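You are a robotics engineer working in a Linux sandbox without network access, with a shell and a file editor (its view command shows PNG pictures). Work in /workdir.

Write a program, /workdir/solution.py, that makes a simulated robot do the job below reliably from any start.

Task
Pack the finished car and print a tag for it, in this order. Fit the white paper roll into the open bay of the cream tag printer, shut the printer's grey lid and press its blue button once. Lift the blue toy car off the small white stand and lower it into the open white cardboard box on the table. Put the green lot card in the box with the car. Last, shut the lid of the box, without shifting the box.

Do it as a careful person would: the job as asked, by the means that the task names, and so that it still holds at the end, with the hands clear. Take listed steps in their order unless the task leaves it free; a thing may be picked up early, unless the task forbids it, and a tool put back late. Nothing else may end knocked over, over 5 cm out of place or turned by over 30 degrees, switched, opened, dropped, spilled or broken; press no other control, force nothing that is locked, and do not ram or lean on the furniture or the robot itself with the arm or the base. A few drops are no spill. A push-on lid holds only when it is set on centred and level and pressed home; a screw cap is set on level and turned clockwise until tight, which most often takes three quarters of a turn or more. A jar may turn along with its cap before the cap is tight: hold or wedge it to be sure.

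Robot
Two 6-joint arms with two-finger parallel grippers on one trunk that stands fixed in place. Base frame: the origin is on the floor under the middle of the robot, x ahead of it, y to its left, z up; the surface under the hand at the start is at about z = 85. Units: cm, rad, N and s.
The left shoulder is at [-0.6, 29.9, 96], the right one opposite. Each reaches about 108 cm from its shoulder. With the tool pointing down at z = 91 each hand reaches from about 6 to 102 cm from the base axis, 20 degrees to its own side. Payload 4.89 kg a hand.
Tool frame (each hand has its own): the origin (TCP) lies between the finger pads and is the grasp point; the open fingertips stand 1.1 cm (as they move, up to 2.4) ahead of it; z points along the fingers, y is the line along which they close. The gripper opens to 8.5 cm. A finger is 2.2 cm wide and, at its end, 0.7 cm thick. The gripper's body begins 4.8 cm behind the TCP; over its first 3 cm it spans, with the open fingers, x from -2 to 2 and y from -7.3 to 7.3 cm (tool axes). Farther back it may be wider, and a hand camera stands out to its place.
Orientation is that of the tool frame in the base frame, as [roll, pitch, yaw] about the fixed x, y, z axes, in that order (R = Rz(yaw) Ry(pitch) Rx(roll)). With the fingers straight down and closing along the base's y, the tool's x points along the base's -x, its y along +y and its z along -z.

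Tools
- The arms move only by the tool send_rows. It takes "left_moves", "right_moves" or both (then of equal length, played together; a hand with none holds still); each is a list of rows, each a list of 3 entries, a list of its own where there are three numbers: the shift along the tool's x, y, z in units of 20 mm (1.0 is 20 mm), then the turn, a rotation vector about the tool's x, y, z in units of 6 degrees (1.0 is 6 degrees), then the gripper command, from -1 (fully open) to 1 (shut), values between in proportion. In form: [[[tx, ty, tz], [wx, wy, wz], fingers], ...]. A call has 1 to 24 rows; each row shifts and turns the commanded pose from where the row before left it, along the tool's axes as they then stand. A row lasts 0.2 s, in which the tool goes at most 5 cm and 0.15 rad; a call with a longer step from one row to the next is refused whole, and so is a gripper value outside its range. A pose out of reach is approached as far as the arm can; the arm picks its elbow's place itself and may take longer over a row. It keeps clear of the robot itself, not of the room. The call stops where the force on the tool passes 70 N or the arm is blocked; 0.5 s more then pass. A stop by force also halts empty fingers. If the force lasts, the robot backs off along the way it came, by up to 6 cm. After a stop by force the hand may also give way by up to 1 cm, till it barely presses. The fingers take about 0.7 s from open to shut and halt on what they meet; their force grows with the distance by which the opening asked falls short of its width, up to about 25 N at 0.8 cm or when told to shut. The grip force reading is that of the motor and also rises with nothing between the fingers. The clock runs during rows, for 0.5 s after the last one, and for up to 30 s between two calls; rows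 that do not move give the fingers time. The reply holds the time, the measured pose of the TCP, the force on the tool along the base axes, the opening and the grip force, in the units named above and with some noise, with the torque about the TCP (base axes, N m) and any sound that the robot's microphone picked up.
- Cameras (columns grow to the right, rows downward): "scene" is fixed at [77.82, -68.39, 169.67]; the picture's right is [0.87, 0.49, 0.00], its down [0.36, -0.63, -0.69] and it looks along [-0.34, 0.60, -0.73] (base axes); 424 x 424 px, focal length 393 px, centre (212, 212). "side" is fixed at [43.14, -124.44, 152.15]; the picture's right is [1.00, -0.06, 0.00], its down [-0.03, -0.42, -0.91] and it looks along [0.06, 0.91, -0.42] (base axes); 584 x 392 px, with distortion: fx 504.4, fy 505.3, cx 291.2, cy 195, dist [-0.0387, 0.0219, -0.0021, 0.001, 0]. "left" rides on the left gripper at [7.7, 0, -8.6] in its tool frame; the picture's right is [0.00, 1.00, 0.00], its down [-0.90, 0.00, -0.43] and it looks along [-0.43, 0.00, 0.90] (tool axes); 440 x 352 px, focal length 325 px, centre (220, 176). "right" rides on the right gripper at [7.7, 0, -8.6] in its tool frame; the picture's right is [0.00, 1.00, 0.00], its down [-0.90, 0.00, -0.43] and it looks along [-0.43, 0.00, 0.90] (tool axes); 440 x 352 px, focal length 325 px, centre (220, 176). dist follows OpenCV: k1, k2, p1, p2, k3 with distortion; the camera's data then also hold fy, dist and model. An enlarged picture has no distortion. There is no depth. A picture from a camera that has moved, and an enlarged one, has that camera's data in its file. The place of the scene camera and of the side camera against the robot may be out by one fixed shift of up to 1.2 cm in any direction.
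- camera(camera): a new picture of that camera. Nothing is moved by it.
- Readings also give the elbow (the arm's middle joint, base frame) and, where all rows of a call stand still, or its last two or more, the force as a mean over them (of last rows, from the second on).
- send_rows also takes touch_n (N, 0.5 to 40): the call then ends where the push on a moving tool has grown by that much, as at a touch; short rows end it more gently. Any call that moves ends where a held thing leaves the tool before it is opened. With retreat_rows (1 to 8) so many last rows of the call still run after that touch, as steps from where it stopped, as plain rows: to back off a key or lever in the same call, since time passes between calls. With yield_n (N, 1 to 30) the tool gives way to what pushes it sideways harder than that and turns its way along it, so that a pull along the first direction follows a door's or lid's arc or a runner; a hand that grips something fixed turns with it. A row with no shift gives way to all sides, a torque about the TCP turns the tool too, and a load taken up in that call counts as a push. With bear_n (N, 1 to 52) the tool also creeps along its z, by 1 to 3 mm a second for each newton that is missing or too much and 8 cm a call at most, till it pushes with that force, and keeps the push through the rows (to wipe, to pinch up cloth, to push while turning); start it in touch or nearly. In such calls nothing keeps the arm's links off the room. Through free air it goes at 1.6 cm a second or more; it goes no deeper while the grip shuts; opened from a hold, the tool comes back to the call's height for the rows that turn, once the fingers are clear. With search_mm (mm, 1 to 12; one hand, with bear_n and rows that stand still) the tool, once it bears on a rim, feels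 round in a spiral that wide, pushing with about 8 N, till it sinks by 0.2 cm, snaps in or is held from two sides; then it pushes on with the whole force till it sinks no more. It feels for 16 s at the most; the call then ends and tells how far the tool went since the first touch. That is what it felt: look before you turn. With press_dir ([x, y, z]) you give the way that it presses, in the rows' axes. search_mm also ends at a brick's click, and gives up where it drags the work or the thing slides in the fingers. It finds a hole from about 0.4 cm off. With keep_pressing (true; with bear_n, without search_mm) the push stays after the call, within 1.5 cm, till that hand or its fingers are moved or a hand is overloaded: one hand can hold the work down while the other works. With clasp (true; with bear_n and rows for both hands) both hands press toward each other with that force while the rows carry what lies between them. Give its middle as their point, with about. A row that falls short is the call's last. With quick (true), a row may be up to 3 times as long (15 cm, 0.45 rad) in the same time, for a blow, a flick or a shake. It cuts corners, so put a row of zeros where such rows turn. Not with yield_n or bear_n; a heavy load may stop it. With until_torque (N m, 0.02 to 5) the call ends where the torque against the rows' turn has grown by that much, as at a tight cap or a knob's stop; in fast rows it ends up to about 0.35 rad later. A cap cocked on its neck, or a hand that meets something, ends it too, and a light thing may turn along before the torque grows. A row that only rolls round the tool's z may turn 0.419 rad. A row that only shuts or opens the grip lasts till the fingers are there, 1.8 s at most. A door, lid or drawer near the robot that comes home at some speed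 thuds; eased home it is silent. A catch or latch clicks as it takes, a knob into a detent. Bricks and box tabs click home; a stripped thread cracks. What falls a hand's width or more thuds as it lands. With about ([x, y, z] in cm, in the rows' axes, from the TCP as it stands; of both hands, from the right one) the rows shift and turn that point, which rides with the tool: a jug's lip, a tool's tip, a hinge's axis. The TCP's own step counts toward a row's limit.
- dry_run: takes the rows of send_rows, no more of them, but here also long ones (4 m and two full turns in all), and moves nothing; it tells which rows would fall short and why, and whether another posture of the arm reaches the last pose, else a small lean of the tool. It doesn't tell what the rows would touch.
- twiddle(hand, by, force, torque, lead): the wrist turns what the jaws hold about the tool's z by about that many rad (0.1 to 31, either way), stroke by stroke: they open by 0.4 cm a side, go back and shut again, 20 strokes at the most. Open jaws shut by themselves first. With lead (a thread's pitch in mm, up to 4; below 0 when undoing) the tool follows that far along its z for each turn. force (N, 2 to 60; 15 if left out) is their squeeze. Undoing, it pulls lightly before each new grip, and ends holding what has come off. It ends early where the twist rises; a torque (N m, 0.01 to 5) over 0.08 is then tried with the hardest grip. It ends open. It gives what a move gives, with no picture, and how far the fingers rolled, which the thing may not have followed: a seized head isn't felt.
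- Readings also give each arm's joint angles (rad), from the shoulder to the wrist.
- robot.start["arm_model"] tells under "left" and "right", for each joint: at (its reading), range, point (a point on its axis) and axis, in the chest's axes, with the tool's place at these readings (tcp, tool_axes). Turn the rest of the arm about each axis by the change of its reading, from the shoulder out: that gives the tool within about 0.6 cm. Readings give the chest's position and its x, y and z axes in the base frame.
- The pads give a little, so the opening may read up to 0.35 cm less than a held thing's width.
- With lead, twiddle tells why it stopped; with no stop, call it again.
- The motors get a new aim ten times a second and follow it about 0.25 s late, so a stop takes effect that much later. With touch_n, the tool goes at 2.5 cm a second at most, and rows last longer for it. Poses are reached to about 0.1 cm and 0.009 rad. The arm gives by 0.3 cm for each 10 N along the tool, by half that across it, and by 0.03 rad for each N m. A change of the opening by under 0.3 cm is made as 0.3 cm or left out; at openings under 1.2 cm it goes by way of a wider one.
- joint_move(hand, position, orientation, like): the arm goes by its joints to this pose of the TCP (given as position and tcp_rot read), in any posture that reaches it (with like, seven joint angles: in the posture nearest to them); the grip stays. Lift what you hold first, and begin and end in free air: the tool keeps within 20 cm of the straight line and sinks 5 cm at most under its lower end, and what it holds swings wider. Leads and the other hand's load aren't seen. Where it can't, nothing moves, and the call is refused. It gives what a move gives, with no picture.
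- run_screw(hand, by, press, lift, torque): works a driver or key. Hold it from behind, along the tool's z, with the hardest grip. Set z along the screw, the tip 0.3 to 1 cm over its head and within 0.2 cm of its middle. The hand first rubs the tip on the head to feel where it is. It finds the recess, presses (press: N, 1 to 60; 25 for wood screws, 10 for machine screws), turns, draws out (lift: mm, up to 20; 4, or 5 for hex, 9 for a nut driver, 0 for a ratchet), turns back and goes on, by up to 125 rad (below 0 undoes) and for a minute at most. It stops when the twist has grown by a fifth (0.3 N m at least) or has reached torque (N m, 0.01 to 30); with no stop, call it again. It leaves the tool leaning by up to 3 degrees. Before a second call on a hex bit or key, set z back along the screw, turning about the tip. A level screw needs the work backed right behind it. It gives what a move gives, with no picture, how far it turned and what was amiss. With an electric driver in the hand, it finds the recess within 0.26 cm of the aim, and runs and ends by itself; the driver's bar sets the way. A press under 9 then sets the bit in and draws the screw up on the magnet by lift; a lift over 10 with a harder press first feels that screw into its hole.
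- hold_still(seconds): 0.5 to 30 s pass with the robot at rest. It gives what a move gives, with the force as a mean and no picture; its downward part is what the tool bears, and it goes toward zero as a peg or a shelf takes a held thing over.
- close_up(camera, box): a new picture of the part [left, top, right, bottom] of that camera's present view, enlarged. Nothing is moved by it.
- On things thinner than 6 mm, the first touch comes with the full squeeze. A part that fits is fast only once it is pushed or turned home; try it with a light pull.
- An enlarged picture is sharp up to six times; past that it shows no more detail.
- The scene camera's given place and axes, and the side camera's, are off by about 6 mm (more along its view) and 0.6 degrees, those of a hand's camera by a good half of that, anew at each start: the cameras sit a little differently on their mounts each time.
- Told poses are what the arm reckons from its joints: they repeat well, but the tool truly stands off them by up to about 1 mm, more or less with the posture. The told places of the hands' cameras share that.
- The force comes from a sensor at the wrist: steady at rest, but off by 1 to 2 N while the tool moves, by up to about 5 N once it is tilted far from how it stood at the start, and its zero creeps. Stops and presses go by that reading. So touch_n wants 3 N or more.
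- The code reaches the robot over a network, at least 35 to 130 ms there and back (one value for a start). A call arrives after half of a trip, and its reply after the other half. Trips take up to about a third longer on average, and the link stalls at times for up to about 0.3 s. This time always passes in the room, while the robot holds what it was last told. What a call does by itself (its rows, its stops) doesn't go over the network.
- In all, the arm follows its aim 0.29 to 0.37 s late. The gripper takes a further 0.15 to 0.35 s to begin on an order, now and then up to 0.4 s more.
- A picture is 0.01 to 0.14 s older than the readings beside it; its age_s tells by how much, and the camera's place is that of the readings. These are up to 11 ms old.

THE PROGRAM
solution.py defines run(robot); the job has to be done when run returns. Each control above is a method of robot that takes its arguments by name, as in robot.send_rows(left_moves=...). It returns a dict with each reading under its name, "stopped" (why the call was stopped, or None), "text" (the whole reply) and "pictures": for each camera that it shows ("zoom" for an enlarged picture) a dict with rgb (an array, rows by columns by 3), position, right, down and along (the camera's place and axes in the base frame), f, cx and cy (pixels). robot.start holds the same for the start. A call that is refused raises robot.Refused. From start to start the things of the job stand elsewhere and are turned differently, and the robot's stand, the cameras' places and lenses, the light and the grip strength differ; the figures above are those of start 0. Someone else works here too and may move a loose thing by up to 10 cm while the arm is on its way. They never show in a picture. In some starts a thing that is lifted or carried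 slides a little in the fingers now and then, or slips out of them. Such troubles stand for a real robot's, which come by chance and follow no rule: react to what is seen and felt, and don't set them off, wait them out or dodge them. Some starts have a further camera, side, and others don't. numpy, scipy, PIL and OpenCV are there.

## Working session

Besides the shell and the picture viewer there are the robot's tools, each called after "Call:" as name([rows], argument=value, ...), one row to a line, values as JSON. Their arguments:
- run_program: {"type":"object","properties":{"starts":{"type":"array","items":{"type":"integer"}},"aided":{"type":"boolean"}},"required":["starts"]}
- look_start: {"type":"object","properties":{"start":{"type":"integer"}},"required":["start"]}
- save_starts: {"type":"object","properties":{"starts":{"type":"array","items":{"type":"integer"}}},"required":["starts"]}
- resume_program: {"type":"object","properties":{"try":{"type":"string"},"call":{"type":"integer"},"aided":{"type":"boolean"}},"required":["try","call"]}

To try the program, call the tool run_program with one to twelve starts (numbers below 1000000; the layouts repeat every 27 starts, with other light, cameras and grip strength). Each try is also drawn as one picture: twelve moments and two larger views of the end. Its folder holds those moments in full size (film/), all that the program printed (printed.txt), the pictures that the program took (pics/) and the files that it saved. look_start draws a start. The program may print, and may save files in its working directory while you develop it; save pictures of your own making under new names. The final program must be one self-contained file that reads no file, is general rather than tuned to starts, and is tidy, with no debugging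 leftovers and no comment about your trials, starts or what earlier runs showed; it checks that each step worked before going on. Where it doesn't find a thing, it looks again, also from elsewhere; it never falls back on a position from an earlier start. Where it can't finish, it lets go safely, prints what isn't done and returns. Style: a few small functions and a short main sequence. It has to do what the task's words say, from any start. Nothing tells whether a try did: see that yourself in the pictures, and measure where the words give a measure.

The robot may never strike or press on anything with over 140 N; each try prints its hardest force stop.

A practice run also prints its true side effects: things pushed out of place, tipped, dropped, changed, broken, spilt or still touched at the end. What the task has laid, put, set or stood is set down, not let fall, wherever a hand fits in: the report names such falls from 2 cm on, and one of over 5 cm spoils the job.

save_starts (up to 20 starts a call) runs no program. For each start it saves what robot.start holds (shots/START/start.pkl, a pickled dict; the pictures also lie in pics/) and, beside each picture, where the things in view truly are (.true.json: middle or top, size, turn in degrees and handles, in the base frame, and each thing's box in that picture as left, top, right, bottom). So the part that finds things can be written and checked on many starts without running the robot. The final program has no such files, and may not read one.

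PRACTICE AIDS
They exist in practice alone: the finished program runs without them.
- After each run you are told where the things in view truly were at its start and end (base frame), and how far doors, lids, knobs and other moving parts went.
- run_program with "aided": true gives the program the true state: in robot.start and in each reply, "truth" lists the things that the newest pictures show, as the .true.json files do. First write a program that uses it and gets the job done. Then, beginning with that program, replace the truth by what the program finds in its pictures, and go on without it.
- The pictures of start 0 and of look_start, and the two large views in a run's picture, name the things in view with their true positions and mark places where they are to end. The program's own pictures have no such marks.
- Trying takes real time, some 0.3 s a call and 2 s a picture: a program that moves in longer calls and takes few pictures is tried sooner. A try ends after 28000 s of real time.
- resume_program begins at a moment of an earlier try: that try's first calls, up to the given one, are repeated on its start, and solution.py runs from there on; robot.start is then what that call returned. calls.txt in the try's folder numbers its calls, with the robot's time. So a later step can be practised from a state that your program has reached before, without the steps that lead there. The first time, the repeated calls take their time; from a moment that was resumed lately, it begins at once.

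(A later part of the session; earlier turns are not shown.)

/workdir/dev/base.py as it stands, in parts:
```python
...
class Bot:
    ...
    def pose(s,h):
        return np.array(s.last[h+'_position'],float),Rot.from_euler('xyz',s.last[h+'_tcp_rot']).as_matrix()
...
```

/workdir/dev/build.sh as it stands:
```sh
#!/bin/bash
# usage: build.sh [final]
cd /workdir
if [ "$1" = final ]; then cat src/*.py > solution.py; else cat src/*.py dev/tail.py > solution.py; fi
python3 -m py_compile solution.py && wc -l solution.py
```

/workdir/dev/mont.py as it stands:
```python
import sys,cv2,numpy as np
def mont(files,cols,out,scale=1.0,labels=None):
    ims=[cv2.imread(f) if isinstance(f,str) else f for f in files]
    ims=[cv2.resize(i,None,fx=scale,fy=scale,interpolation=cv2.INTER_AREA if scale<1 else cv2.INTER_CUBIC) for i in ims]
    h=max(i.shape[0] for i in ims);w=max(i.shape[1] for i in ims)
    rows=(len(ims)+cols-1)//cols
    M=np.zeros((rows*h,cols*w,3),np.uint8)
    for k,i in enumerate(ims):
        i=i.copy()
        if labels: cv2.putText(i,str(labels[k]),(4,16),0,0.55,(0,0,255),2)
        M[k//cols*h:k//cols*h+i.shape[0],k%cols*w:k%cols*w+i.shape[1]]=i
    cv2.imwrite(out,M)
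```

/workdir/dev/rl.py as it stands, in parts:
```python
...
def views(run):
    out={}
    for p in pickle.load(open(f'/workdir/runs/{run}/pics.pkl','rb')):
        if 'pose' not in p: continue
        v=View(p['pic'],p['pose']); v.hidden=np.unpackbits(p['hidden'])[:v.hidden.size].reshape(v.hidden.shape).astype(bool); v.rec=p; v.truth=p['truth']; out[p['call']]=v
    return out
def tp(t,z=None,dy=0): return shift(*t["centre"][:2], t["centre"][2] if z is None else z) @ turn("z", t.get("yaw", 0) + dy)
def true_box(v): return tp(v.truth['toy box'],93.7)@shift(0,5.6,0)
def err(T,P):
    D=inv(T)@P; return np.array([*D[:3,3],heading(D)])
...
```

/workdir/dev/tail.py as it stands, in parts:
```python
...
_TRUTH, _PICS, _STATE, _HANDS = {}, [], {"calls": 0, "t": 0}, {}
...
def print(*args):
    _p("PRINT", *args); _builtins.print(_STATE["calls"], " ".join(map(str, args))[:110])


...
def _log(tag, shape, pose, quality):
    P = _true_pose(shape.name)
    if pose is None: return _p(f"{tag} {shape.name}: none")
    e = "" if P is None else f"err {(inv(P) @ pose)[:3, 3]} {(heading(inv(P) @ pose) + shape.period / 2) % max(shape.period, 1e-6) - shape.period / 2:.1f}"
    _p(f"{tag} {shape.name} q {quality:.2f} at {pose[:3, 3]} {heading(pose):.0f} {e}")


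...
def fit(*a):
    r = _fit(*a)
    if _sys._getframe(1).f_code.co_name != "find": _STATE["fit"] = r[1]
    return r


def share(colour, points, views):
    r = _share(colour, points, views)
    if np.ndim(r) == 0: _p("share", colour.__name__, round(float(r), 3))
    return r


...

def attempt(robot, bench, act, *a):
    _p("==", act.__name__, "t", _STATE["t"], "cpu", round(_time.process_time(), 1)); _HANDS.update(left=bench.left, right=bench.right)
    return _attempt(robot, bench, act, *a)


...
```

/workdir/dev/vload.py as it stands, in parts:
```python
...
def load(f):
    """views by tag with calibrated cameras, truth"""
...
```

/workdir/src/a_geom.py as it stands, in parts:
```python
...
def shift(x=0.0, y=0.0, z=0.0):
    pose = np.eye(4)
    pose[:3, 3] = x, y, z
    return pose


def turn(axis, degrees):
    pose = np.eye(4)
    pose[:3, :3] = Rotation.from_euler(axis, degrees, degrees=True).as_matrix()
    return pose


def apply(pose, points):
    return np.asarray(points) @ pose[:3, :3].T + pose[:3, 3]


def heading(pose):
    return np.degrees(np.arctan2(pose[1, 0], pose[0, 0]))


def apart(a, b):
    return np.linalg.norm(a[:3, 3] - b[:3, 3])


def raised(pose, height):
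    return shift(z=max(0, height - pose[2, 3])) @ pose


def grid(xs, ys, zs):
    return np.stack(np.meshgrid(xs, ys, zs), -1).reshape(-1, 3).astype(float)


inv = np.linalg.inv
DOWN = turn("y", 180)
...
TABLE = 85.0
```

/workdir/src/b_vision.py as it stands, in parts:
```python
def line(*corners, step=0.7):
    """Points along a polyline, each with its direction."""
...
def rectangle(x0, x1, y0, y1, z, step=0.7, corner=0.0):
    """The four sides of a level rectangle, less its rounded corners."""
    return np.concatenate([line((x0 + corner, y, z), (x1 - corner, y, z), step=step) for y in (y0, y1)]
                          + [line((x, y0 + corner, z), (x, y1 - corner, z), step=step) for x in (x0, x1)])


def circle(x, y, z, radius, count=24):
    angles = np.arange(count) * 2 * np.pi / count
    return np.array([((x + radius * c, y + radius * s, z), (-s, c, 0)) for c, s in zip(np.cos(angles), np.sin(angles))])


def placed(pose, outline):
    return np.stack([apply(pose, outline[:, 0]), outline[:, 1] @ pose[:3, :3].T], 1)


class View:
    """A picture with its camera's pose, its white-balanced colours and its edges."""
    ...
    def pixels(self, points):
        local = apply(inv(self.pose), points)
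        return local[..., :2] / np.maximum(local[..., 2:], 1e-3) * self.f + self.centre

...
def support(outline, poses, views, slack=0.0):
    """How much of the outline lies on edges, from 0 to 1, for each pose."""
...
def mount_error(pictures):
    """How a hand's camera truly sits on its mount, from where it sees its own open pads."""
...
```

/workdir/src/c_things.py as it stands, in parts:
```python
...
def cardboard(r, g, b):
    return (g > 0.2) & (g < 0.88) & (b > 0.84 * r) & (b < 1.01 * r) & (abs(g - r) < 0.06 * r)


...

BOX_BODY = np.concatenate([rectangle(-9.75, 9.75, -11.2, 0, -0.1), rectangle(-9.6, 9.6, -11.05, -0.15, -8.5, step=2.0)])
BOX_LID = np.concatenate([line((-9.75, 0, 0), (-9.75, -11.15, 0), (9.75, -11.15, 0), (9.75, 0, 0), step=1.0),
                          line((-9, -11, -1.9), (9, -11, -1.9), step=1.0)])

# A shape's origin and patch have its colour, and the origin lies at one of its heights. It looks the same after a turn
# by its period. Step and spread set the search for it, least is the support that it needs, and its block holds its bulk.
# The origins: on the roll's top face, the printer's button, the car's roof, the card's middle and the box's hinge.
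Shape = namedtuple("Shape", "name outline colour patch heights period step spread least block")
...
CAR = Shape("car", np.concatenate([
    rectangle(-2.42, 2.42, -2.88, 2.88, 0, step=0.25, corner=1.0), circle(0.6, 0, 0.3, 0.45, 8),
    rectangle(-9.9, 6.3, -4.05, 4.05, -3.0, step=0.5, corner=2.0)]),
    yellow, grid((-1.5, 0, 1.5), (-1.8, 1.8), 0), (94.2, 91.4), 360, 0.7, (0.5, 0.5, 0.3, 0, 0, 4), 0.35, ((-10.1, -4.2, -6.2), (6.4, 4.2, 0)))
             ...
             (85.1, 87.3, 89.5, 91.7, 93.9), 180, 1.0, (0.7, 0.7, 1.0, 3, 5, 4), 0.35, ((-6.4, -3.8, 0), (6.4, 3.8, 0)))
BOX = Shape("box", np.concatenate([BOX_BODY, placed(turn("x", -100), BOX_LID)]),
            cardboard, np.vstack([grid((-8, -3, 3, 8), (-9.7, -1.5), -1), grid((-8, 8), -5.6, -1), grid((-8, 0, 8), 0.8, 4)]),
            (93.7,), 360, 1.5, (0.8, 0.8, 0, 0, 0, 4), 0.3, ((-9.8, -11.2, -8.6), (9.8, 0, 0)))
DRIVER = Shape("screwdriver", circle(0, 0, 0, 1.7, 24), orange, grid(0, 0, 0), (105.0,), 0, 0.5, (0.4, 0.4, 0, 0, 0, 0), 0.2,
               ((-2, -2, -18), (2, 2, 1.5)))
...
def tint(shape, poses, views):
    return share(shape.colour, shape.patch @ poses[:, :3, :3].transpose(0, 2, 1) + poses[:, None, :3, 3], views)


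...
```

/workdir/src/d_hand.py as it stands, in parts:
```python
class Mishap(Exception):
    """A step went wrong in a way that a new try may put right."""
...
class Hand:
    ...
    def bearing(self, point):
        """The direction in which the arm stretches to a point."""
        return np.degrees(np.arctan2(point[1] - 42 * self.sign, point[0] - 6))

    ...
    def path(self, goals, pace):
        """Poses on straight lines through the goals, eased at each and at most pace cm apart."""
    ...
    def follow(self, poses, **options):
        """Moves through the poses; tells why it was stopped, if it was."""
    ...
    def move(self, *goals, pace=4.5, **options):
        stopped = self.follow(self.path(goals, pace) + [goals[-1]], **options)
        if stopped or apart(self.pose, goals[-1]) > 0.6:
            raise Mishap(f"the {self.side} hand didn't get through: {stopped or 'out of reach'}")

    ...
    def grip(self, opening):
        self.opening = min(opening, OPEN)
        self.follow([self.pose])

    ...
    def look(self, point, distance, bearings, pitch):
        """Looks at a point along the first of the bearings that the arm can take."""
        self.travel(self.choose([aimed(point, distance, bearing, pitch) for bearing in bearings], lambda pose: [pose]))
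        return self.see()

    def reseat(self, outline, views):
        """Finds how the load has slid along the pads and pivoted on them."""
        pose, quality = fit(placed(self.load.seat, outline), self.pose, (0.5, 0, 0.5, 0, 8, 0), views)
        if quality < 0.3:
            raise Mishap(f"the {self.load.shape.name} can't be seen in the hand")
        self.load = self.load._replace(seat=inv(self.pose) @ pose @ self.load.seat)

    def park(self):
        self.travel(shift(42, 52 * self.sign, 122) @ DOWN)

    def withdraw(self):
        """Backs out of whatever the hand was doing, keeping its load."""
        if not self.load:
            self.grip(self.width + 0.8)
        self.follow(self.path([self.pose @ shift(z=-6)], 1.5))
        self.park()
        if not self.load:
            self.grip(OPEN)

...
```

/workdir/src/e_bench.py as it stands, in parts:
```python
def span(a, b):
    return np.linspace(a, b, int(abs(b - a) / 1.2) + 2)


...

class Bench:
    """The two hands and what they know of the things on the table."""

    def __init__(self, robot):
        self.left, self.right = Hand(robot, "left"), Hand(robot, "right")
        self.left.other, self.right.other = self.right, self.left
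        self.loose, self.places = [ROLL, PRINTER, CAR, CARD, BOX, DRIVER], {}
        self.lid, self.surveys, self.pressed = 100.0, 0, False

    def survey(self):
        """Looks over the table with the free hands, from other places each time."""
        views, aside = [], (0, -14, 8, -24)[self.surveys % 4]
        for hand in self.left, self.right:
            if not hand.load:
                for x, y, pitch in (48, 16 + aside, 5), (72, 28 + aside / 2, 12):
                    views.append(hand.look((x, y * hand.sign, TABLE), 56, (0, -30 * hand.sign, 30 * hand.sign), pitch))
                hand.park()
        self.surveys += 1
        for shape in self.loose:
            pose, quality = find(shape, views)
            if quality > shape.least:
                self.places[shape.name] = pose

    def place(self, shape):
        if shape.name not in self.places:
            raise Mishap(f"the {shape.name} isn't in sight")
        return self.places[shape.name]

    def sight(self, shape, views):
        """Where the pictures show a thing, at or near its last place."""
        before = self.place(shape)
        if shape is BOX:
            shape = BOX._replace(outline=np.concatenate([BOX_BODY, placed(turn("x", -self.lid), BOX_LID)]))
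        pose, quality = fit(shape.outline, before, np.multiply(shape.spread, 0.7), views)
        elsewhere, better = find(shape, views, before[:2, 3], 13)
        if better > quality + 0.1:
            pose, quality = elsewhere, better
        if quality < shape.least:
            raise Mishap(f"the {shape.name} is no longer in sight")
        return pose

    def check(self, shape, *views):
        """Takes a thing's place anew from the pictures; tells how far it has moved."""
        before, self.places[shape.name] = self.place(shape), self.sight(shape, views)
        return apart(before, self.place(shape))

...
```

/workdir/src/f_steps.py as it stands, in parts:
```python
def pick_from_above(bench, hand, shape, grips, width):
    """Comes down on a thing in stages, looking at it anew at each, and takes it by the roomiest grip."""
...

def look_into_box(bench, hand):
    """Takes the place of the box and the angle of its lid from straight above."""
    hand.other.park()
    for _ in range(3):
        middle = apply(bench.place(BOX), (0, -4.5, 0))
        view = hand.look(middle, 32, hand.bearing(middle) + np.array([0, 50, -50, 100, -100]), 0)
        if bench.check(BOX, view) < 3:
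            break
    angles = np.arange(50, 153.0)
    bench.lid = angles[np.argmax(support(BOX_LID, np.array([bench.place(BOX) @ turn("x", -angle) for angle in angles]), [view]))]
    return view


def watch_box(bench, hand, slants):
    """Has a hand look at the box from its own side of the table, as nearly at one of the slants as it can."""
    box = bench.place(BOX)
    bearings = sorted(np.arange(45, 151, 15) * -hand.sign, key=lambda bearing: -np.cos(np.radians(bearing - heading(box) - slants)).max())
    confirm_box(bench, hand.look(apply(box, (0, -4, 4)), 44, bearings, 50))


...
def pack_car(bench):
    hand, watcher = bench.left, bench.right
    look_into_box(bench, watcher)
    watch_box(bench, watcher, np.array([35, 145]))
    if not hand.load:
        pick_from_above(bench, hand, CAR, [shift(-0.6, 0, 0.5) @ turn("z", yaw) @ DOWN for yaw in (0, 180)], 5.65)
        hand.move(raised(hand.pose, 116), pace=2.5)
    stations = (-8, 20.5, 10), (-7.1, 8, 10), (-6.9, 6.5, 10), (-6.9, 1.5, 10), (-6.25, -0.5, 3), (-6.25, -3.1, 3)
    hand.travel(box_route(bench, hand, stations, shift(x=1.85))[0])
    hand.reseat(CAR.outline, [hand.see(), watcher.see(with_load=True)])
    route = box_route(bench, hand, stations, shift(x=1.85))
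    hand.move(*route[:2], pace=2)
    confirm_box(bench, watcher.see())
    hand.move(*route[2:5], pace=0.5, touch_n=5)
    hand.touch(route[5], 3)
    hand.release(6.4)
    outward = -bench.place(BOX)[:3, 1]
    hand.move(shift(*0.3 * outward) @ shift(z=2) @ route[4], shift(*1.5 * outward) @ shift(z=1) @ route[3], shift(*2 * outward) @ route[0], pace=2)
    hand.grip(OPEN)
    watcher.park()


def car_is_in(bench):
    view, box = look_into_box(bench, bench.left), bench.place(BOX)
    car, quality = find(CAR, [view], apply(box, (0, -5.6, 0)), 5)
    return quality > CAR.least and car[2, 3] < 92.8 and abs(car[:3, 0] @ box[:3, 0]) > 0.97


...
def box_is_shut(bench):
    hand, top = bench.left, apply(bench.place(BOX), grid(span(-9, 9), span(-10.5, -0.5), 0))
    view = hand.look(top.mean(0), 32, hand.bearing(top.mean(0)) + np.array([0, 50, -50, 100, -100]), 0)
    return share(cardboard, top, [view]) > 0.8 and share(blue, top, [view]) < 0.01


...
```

View /workdir/view/m1.png

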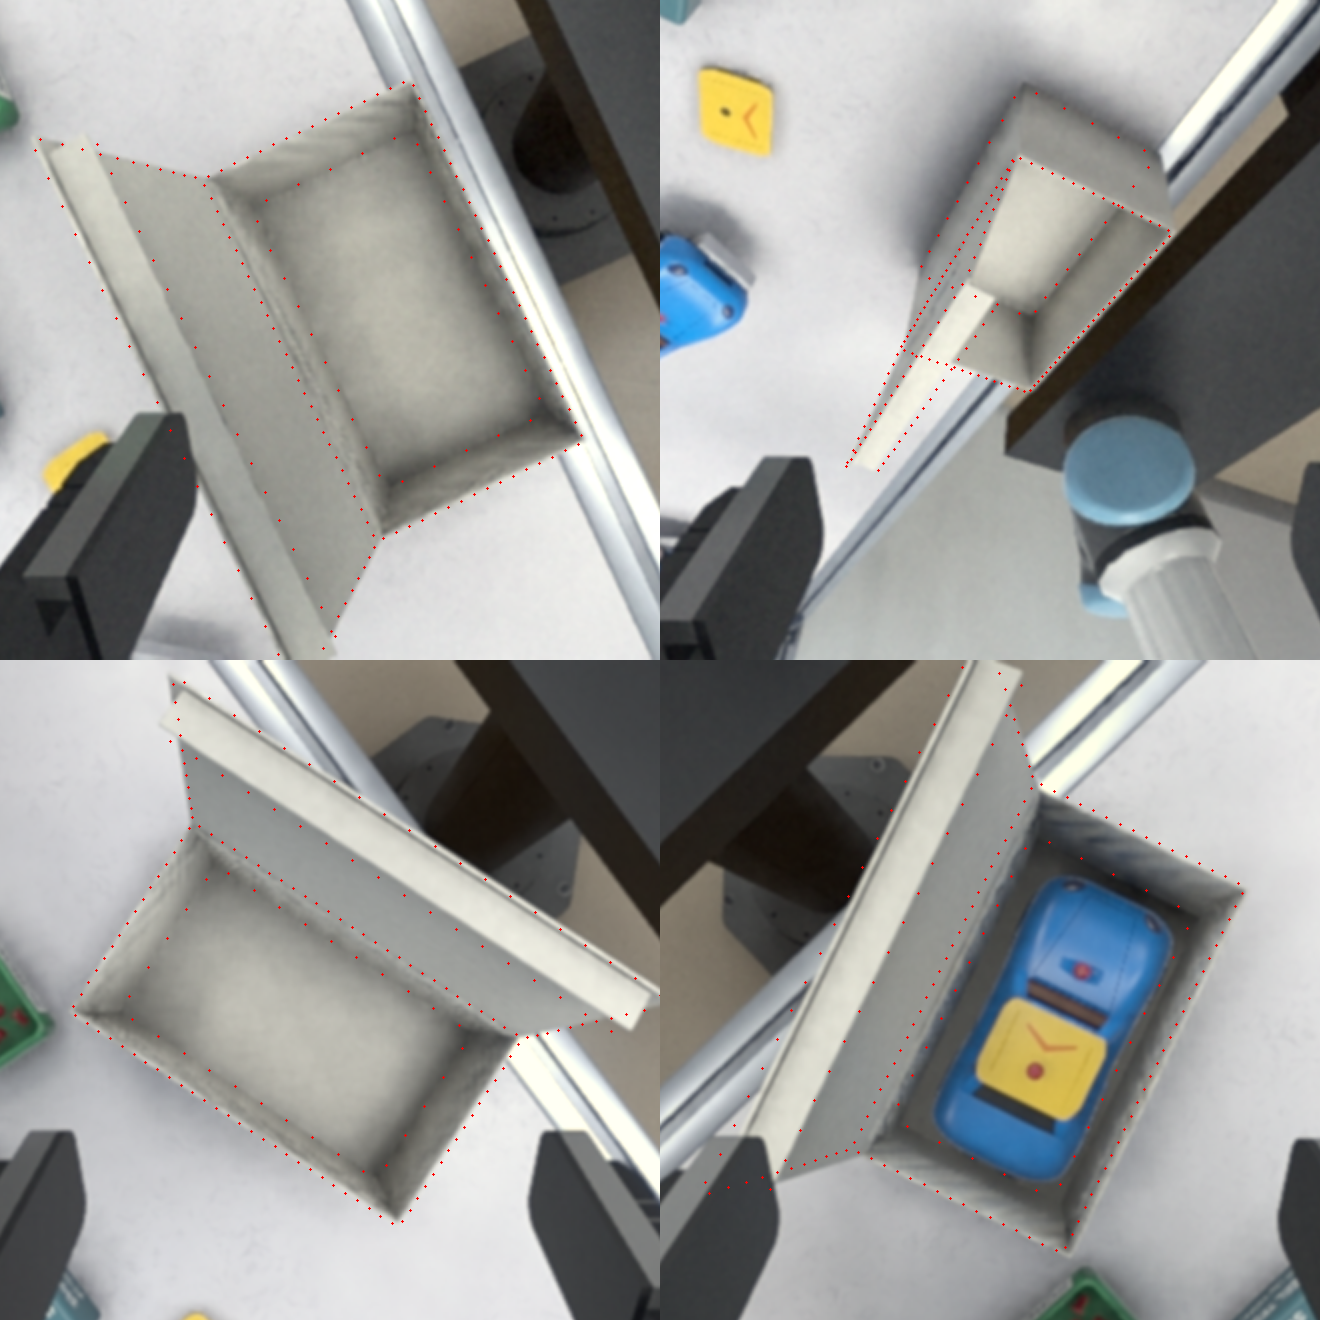

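```bash
cd /workdir && cat > dev/mkbox.py <<'E'
# collects box views (older runs get their calibration recomputed) into data/boxviews.pkl
from rl import *
def told(p):
    T=np.eye(4); T[:3,:3]=Rotation.from_matrix(np.array([p['right'],p['down'],p['along']]).T).as_matrix(); T[:3,3]=p['position']; return T
out=[]
for d in sorted(glob.glob('/workdir/runs/01[4-9]_start*')+glob.glob('/workdir/runs/02*_start*')):
    P=[p for p in pickle.load(open(d+'/pics.pkl','rb')) if p['hand'] in('left','right')]
    cal={h:mount_error([p['pic'] for p in P if p['hand']==h][:2]) for h in('left','right')}
    for p in P:
        if p['call']<3 or 'toy box' not in p['truth']: continue
        T=told(p['pic'])@cal[p['hand']]; B=tp(p['truth']['toy box'],93.7)
        c=apply(inv(T),B[:3,3]); lid=p['truth']['box lid']['now']
        if c[2]>20 and abs(c[0]/c[2])<0.25 and abs(c[1]/c[2])<0.25 and lid>60:
            out.append(dict(run=d[14:],call=p['call'],pic=p['pic'],pose=T,truth=p['truth'],lid=lid,pitch=np.degrees(np.arccos(-T[2,2])),dist=c[2],hidden=p.get('hidden')))
pickle.dump(out,open('/workdir/data/boxviews.pkl','wb')); print(len(out))
print([(o['run'],o['call'],int(o['pitch']),int(o['dist'])) for o in out][:40])
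E
python3 dev/mkbox.py
cat > dev/t5.py <<'E'
from rl import *
D=[o for o in pickle.load(open('/workdir/data/boxviews.pkl','rb')) if o['pitch']<35 and o['dist']<40][:40]
V=[]
for o in D:
    v=View(o['pic'],o['pose']); v.truth=o['truth']; v.lid=o['lid']; V.append(v)
print(len(V))
def model(p,lid):
    body=rectangle(-p['L'],p['L'],-p['W'],p['B'],p['Z'])
    l=np.concatenate([line((-p['l'],0,0),(-p['l'],-p['w'],p['t']),(p['l'],-p['w'],p['t']),(p['l'],0,0),step=1.0),line((-9,-p['fy'],-p['fz']),(9,-p['fy'],-p['fz']),step=1.0)])
    return np.concatenate([body,placed(turn('x',-lid),l)])
p=dict(L=9.75,W=11.2,B=0,Z=-0.1,l=9.75,w=11.15,t=0,fy=11,fz=1.9)
poses=[true_box(v) for v in V]
for it in range(4):
    R=[fit(model(p,v.lid),T,(.2,.2,0,0,0,1),[v]) for v,T in zip(V,poses)]; poses=[r[0] for r in R]
    E=np.array([err(true_box(v),T) for v,T in zip(V,poses)])
    print(it,np.mean([r[1] for r in R]).round(3),'err mean',E.mean(0),'sd',E.std(0),'max',abs(E).max(0))
    for k in p:
        c=p[k]+np.arange(-.4,.41,.05); s=[np.mean([support(model({**p,k:x},v.lid),T[None],[v])[0] for v,T in zip(V,poses)]) for x in c]
        p[k]=round(c[np.argmax(s)],2)
    print({k:float(x) for k,x in p.items()})
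E
python3 dev/t5.py
```

```text
91
[('014_start1', 4, 4, 46), ('014_start1', 58, 5, 36), ('014_start1', 70, 49, 41), ('014_start1', 71, 25, 29), ('014_start1', 73, 49, 41), ('014_start1', 83, 5, 36), ('014_start1', 102, 49, 43), ('014_start1', 104, 49, 43), ('014_start3', 4, 5, 46), ('014_start3', 58, 5, 35), ('014_start3', 70, 49, 40), ('014_start3', 71, 25, 29), ('014_start3', 73, 49, 40), ('014_start3', 83, 5, 35), ('014_start3', 102, 49, 42), ('014_start3', 104, 49, 42), ('014_start3', 113, 5, 35), ('014_start4', 58, 5, 36), ('014_start4', 70, 49, 42), ('014_start4', 71, 25, 29), ('014_start4', 73, 49, 42), ('014_start5', 8, 5, 46), ('014_start6', 4, 5, 45), ('015_start10', 59, 25, 28), ('015_start10', 71, 49, 41), ('015_start10', 72, 25, 29), ('015_start10', 74, 49, 41), ('015_start10', 84, 25, 28), ('015_start10', 104, 49, 42), ('015_start10', 106, 49, 42), ('015_start10', 115, 25, 28), ('015_start11', 4, 4, 46), ('015_start11', 57, 25, 28), ('015_start11', 69, 50, 41), ('015_start11', 70, 25, 29), ('015_start11', 72, 50, 41), ('015_start11', 82, 25, 27), ('015_start11', 103, 50, 41), ('015_start11', 105, 50, 41), ('015_start11', 114, 25, 28)]
40
0 0.477 err mean [-0.05 -0.04 -0.    0.06] sd [0.21 0.18 0.   0.68] max [0.5  0.37 0.   1.73]
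{'L': 9.7, 'W': 11.15, 'B': -0.4, 'Z': -0.2, 'l': 9.75, 'w': 11.1, 't': -0.0, 'fy': 11.4, 'fz': 1.7}
1 0.577 err mean [-0.03 -0.06  0.    0.01] sd [0.21 0.16 0.   0.61] max [0.61 0.36 0.   1.57]
{'L': 9.7, 'W': 11.1, 'B': -0.4, 'Z': -0.25, 'l': 9.75, 'w': 11.1, 't': -0.0, 'fy': 11.4, 'fz': 1.7}
2 0.589 err mean [-0.02 -0.07  0.   -0.02] sd [0.21 0.15 0.   0.58] max [0.63 0.36 0.   1.6 ]
{'L': 9.7, 'W': 11.1, 'B': -0.4, 'Z': -0.3, 'l': 9.75, 'w': 11.1, 't': -0.0, 'fy': 11.4, 'fz': 1.7}
3 0.593 err mean [-0.02 -0.07  0.    0.  ] sd [0.22 0.15 0.   0.55] max [0.65 0.36 0.   1.53]
{'L': 9.7, 'W': 11.1, 'B': -0.4, 'Z': -0.3, 'l': 9.75, 'w': 11.1, 't': -0.0, 'fy': 11.4, 'fz': 1.7}
```

```bash
cd /workdir && cat > dev/t6.py <<'E'
from rl import *
D=pickle.load(open('/workdir/data/boxviews.pkl','rb'))
V=[]
for o in D:
    if o['pitch'] in(25,) : pass
    v=View(o['pic'],o['pose']); v.truth=o['truth']; v.lid=o['lid']; v.o=o
    car=o['truth']['toy car']['centre']
    v.busy=car[2]>95 or o['truth']['lot card']['centre'][2]>93
    if not v.busy: V.append(v)
print(len(V))
rim=rectangle(-9.7,9.7,-11.1,-0.3,-0.25); floor=rectangle(-9.6,9.6,-11.05,-0.15,-8.6,step=2.0)
posts=np.concatenate([line((x,y,-0.3),(x,y,-8.6),step=1.5) for x in(-9.7,9.7) for y in(-11.1,0)])
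lid=np.concatenate([line((-9.75,0,0),(-9.75,-11.1,0),(9.75,-11.1,0),(9.75,0,0),step=1.0),line((-9,-11.4,-1.7),(9,-11.4,-1.7),step=1.0)])
patch=np.vstack([grid((-8,-3,3,8),(-9.7,-1.5),-1),grid((-8,8),-5.6,-1),apply(turn('x',-100),grid((-8,-3,3,8),(-3,-6,-9),0))])
for name,parts in (('old',None),('rim',[rim]),('rim+floor',[rim,floor]),('rim+posts',[rim,posts]),('all',[rim,floor,posts])):
  for top in (True,False):
    E=[];Q=[];F=[];TT=[];FT=[]
    for v in V:
        if (v.o['pitch']<35)!=top: continue
        o=np.concatenate([BOX_BODY,placed(turn('x',-v.lid),BOX_LID)] if parts is None else [*parts,placed(turn('x',-v.lid),lid)])
        T=true_box(v); P,q=fit(o,T@shift(.4,.4,0),(.56,.56,0,0,0,2.8),[v]); E.append(err(T,P)); Q.append(q)
        Pf,qf=fit(o,T@shift(0,-11.2,0)@turn('z',180),(.8,.8,0,0,0,4),[v]); F.append(qf)
        sh=BOX if parts is None else BOX._replace(patch=patch)
        TT.append(tint(sh,P[None],[v])[0]); FT.append(tint(sh,Pf[None],[v])[0])
    E=np.array(E);Q,F,TT,FT=map(np.array,(Q,F,TT,FT))
    m=Q*np.minimum(1,.2+TT)-F*np.minimum(1,.2+FT)
    print(name,top,len(E),'mean',E.mean(0),'sd',E.std(0),'max',abs(E).max(0),'q %.2f min %.2f'%(Q.mean(),Q.min()),'flip margin %.2f min %.2f'%((Q-F).mean(),(Q-F).min()),'tint min %.2f mean %.2f flip %.2f'%(TT.min(),TT.mean(),FT.mean()),'margin min %.2f'%m.min())
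E
python3 dev/t6.py
```

```text
44
old True 39 mean [-0.04 -0.01  0.    0.17] sd [0.19 0.22 0.   0.71] max [0.39 0.61 0.   1.92] q 0.53 min 0.35 flip margin 0.11 min 0.01 tint min 0.62 mean 0.87 flip 0.68 margin min 0.07
old False 5 mean [ 0.04 -0.08  0.   -0.01] sd [0.35 0.22 0.   0.74] max [0.52 0.41 0.   1.31] q 0.62 min 0.58 flip margin 0.18 min 0.16 tint min 0.31 mean 0.71 flip 0.54 margin min 0.15
rim True 39 mean [-0.03 -0.06 -0.    0.02] sd [0.17 0.2  0.   0.46] max [0.3  0.49 0.   0.96] q 0.67 min 0.51 flip margin 0.19 min 0.08 tint min 0.45 mean 0.78 flip 0.46 margin min 0.10
rim False 5 mean [ 0.01  0.04 -0.    0.09] sd [0.33 0.14 0.   0.71] max [0.63 0.23 0.   0.97] q 0.67 min 0.61 flip margin 0.21 min 0.17 tint min 0.59 mean 0.80 flip 0.44 margin min 0.20
rim+floor True 39 mean [-0.03 -0.06 -0.    0.02] sd [0.17 0.2  0.   0.46] max [0.31 0.5  0.   0.84] q 0.63 min 0.47 flip margin 0.16 min 0.05 tint min 0.45 mean 0.79 flip 0.46 margin min 0.09
rim+floor False 5 mean [0.01 0.07 0.   0.18] sd [0.32 0.14 0.   0.76] max [0.6  0.23 0.   1.25] q 0.62 min 0.60 flip margin 0.18 min 0.15 tint min 0.59 mean 0.80 flip 0.42 margin min 0.16
rim+posts True 39 mean [-0.03 -0.06  0.    0.03] sd [0.17 0.21 0.   0.5 ] max [0.31 0.51 0.   0.95] q 0.63 min 0.48 flip margin 0.18 min 0.07 tint min 0.45 mean 0.78 flip 0.46 margin min 0.08
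rim+posts False 5 mean [-0.    0.02  0.    0.18] sd [0.34 0.13 0.   0.74] max [0.66 0.22 0.   1.02] q 0.64 min 0.59 flip margin 0.18 min 0.15 tint min 0.59 mean 0.80 flip 0.45 margin min 0.17
all True 39 mean [-0.02 -0.06  0.    0.04] sd [0.17 0.21 0.   0.5 ] max [0.31 0.49 0.   0.93] q 0.60 min 0.44 flip margin 0.15 min 0.07 tint min 0.45 mean 0.79 flip 0.45 margin min 0.07
all False 5 mean [-0.06 -0.05 -0.    0.45] sd [0.35 0.15 0.   0.53] max [0.63 0.25 0.   1.08] q 0.60 min 0.58 flip margin 0.16 min 0.13 tint min 0.59 mean 0.80 flip 0.45 margin min 0.14
```

```bash
cd /workdir && cat > dev/t7.py <<'E'
from rl import *
D=pickle.load(open('/workdir/data/boxviews.pkl','rb'))
body=np.vstack([grid((-8,-3,3,8),(-9.7,-1.5),-1),grid((-8,8),-5.6,-1)]); lidp=grid((-8,-3,3,8),(-3,-6,-9),0)
tab=np.vstack([grid(span(-12,12),(-14,-17),-8.7),grid((-13,-16,13,16),span(-11,0),-8.7)])
def cols(v,P):
    u,w=np.round(v.pixels(P)).astype(int).T; ok=(u>=0)&(w>=0)&(u<440)&(w<352); u,w=u[ok],w[ok]; ok=~v.hidden[w,u]; return v.rgb[w[ok],u[ok]]
A=[];B=[];C=[]
for o in D:
    if o['truth']['toy car']['centre'][2]>95 or o['truth']['lot card']['centre'][2]>93: continue
    v=View(o['pic'],o['pose']); v.truth=o['truth']; T=true_box(v)
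    A.append(cols(v,apply(T,body))); B.append(cols(v,apply(T@turn('x',-o['lid']),lidp)))
    P=apply(T,tab); C.append(cols(v,P[P[:,0]>34]))
im=np.full((600,900,3),255,np.uint8)
for X,c in ((C,(255,0,0)),(A,(0,0,255)),(B,(0,160,0))):
    X=np.vstack(X)
    for r,g,b in X: cv2.circle(im,(int((b/r-0.75)*1800),int(600-g*500)),2,c,-1)
for x in np.arange(.8,1.25,.05): cv2.putText(im,'%.2f'%x,(int((x-.75)*1800)-15,595),0,.4,(0,0,0)); cv2.line(im,(int((x-.75)*1800),0),(int((x-.75)*1800),580),(200,200,200))
for y in np.arange(.2,1.2,.1): cv2.putText(im,'%.1f'%y,(0,int(600-y*500)),0,.4,(0,0,0)); cv2.line(im,(20,int(600-y*500)),(900,int(600-y*500)),(200,200,200))
cv2.imwrite('/workdir/view/m1.png',im)
E
python3 dev/t7.py
```

```text
(no output)
```

View /workdir/view/m1.png

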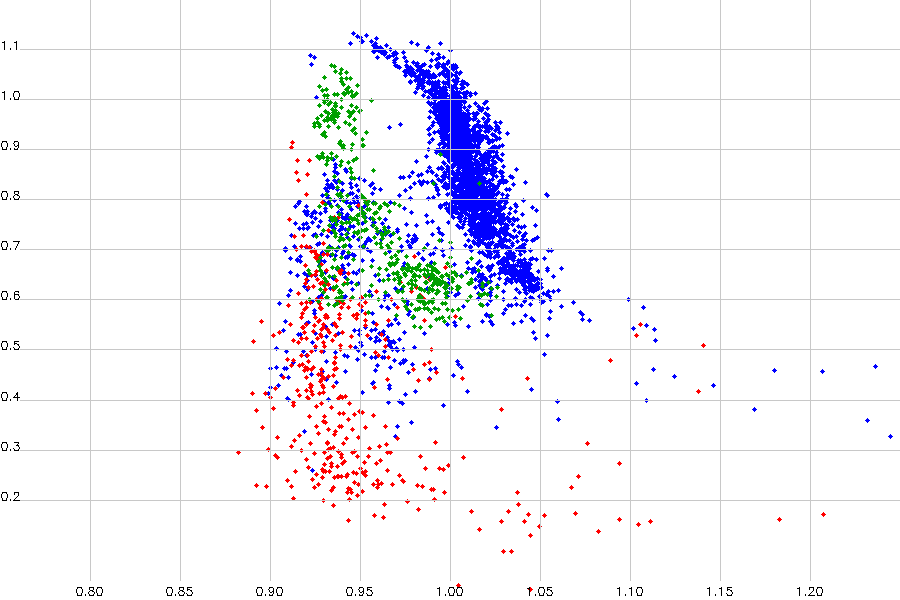

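```bash
cd /workdir && python3 - <<'E'
import re
def sub(f,a,b):
    s=open(f).read(); assert a in s,(f,a); open(f,'w').write(s.replace(a,b))
f='src/c_things.py'
sub(f,"(g > 0.2) & (g < 0.88) & (b > 0.84 * r) & (b < 1.01 * r) & (abs(g - r) < 0.06 * r)","(g > 0.15) & (b > 0.84 * r) & (b < (1.09 - 0.125 * g) * r) & (abs(g - r) < 0.06 * r)")
s=open(f).read()
i=s.index("BOX_BODY ="); j=s.index("\n# A shape's origin")
s=s[:i]+'''BOX_RIM = rectangle(-9.7, 9.7, -11.1, -0.3, -0.25)
BOX_LID = np.concatenate([line((-9.75, 0, 0), (-9.75, -11.1, 0), (9.75, -11.1, 0), (9.75, 0, 0), step=1.0),
                          line((-9, -11.4, -1.7), (9, -11.4, -1.7), step=1.0)])
'''+s[j:]
i=s.index('BOX = Shape'); j=s.index('DRIVER = Shape')
s=s[:i]+s[j:]
s=s.replace('''def share(colour''','''def open_box(lid):
    """The box with its lid at that angle."""
    swing = turn("x", -lid)
    patch = np.vstack([grid((-8, -3, 3, 8), (-9.7, -1.5), -1), grid((-8, 8), -5.6, -1), apply(swing, grid((-8, -3, 3, 8), (-3, -6, -9), 0))])
    return Shape("box", np.concatenate([BOX_RIM, placed(swing, BOX_LID)]), cardboard, patch,
                 (93.7,), 360, 1.5, (0.8, 0.8, 0, 0, 0, 4), 0.3, ((-9.8, -11.2, -8.6), (9.8, 0, 0)))


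BOX = open_box(100)


def share(colour''')
open(f,'w').write(s)
f='src/e_bench.py'
sub(f,'''        if shape is BOX:
            shape = BOX._replace(outline=np.concatenate([BOX_BODY, placed(turn("x", -self.lid), BOX_LID)]))
''','''        shape = open_box(self.lid) if shape is BOX else shape
''')
sub(f,'''        views, aside = [], (0, -14, 8, -24)[self.surveys % 4]
        for hand in self.left, self.right:
            if not hand.load:
                for x, y, pitch in (48, 16 + aside, 5), (72, 28 + aside / 2, 12):
                    views.append(hand.look((x, y * hand.sign, TABLE), 56, (0, -30 * hand.sign, 30 * hand.sign), pitch))
''','''        views = []
        for hand in self.left, self.right:
            if not hand.load:
                for x, y, pitch in OUTLOOKS[self.surveys % len(OUTLOOKS)]:
                    point = x, y * hand.sign, TABLE
                    views.append(hand.look(point, 56, (0, hand.bearing(point)), pitch))
''')
sub(f,'''class Bench:''','''# Pairs of spots (x, y toward the hand's own side, pitch) at which a hand looks to survey the table.
OUTLOOKS = ((48, 16, 5), (72, 28, 12)), ((44, 2, 10), (62, 32, 8)), ((44, 30, 5), (68, 14, 25)), ((46, -8, 22), (58, 22, 5))


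class Bench:''')
f='src/d_hand.py'
sub(f,'''        if not self.load:
            self.grip(self.width + 0.8)
        self.follow(self.path([self.pose @ shift(z=-6)], 1.5))
''','''        if self.pose[2, 3] < 112:
            self.grip(0 if self.load else self.width + 0.8)
            self.follow(self.path([self.pose @ shift(z=-6)], 1.5))
''')
sub(f,'''    def reseat(''','''    def look_down(self, point, aside=0):
        """Looks straight down on a point, turned aside from the arm's direction as far as asked or as it can."""
        return self.look(point, 32, self.bearing(point) + np.array([aside, aside * 0.6, 0, 50, -50]), 0)

    def reseat(''')
f='src/f_steps.py'
s=open(f).read()
i=s.index('def look_into_box'); j=s.index('def watch_box')
s=s[:i]+'''def look_into_box(bench, *asides):
    """Takes the box's place and its lid's angle from above; opposed views make up for the camera's aim."""
    hand, poses = bench.right if bench.left.load else bench.left, []
    hand.other.park()
    for aside in asides:
        view = hand.look_down(apply(bench.place(BOX), (0, -4.5, 0)), aside)
        bench.check(BOX, view)
        poses.append(bench.place(BOX))
    angles, change = np.arange(50, 153.0), inv(poses[0]) @ poses[-1]
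    bench.lid = angles[np.argmax(support(BOX_LID, np.array([poses[-1] @ turn("x", -angle) for angle in angles]), [view]))]
    if apart(poses[0], poses[-1]) > 1.5:
        raise Mishap("the box has moved")
    bench.places["box"] = poses[0] @ shift(*change[:3, 3] / 2) @ turn("z", heading(change) / 2)
    return view


'''+s[j:]
s=s.replace('''    look_into_box(bench, watcher)
    watch_box(bench, watcher, np.array([35, 145]))
    if not hand.load:
        pick_from_above(bench, hand, CAR, [shift(-0.6, 0, 0.5) @ turn("z", yaw) @ DOWN for yaw in (0, 180)], 5.65)
        hand.move(raised(hand.pose, 116), pace=2.5)
''','''    look_into_box(bench, -90, 90)
    if not hand.load:
        pick_from_above(bench, hand, CAR, [shift(-0.6, 0, 0.5) @ turn("z", yaw) @ DOWN for yaw in (0, 180)], 5.65)
        hand.move(raised(hand.pose, 116), pace=2.5)
    watch_box(bench, watcher, np.array([35, 145]))
''')
s=s.replace("    look_into_box(bench, watcher)\n","    look_into_box(bench, 90, -90)\n").replace("look_into_box(bench, bench.left)","look_into_box(bench, 0)")
s=s.replace('''    hand, top = bench.left, apply(bench.place(BOX), grid(span(-9, 9), span(-10.5, -0.5), 0))
    view = hand.look(top.mean(0), 32, hand.bearing(top.mean(0)) + np.array([0, 50, -50, 100, -100]), 0)
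''','''    top = apply(bench.place(BOX), grid(span(-9, 9), span(-10.5, -0.5), 0))
    view = bench.left.look_down(top.mean(0))
''')
open(f,'w').write(s)
s=open('dev/tail.py').read()
s=s.replace('''def attempt(robot''','''_lib = look_into_box


def look_into_box(bench, *a):
    v = _lib(bench, *a); _log(f"BOXMEAN{len(a)} lid {bench.lid} true {_TRUTH['box lid']['now']}", BOX, bench.place(BOX), 0); return v


def attempt(robot''',1)
open('dev/tail.py','w').write(s)
E
dev/build.sh; sed -i 's/BOX_BODY/BOX_RIM/g' dev/t3.py; python3 dev/t3.py box
```

```text
999 solution.py
box survey t 0.25 med [ 0.   -0.01 -0.   -0.27  0.59] std [0.19 0.21 0.   0.44 0.09] max [0.36 0.55 0.   0.73] minq 0.44
box box t 0.12 med [-0.01 -0.13 -0.   -0.12  0.66] std [0.16 0.15 0.   0.53 0.06] max [0.43 0.32 0.   0.94] minq 0.57
box watch t 0.12 med [-0.09  0.02 -0.   -0.14  0.63] std [ 1.12  3.39  0.   49.55  0.14] max [  3.96  12.22   0.   179.17] minq 0.24
[[  0.08  -0.08  -0.11  -0.14  -0.17   3.96  -0.13  -0.26  -0.09  -0.04  -0.    -0.05]
 [  0.54  -0.15  -0.25   0.11   0.09 -12.22   0.33  -0.04  -0.11  -0.46   0.09   0.15]
 [ -0.    -0.    -0.    -0.    -0.    -0.    -0.    -0.    -0.    -0.    -0.    -0.  ]
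 [ -0.43   0.48  -0.49  -0.56   0.38 179.17  -0.67  -0.1   -0.55  -0.18   0.43   0.5 ]
 [  0.69   0.5    0.47   0.65   0.62   0.24   0.73   0.67   0.62   0.46   0.73   0.71]]
```

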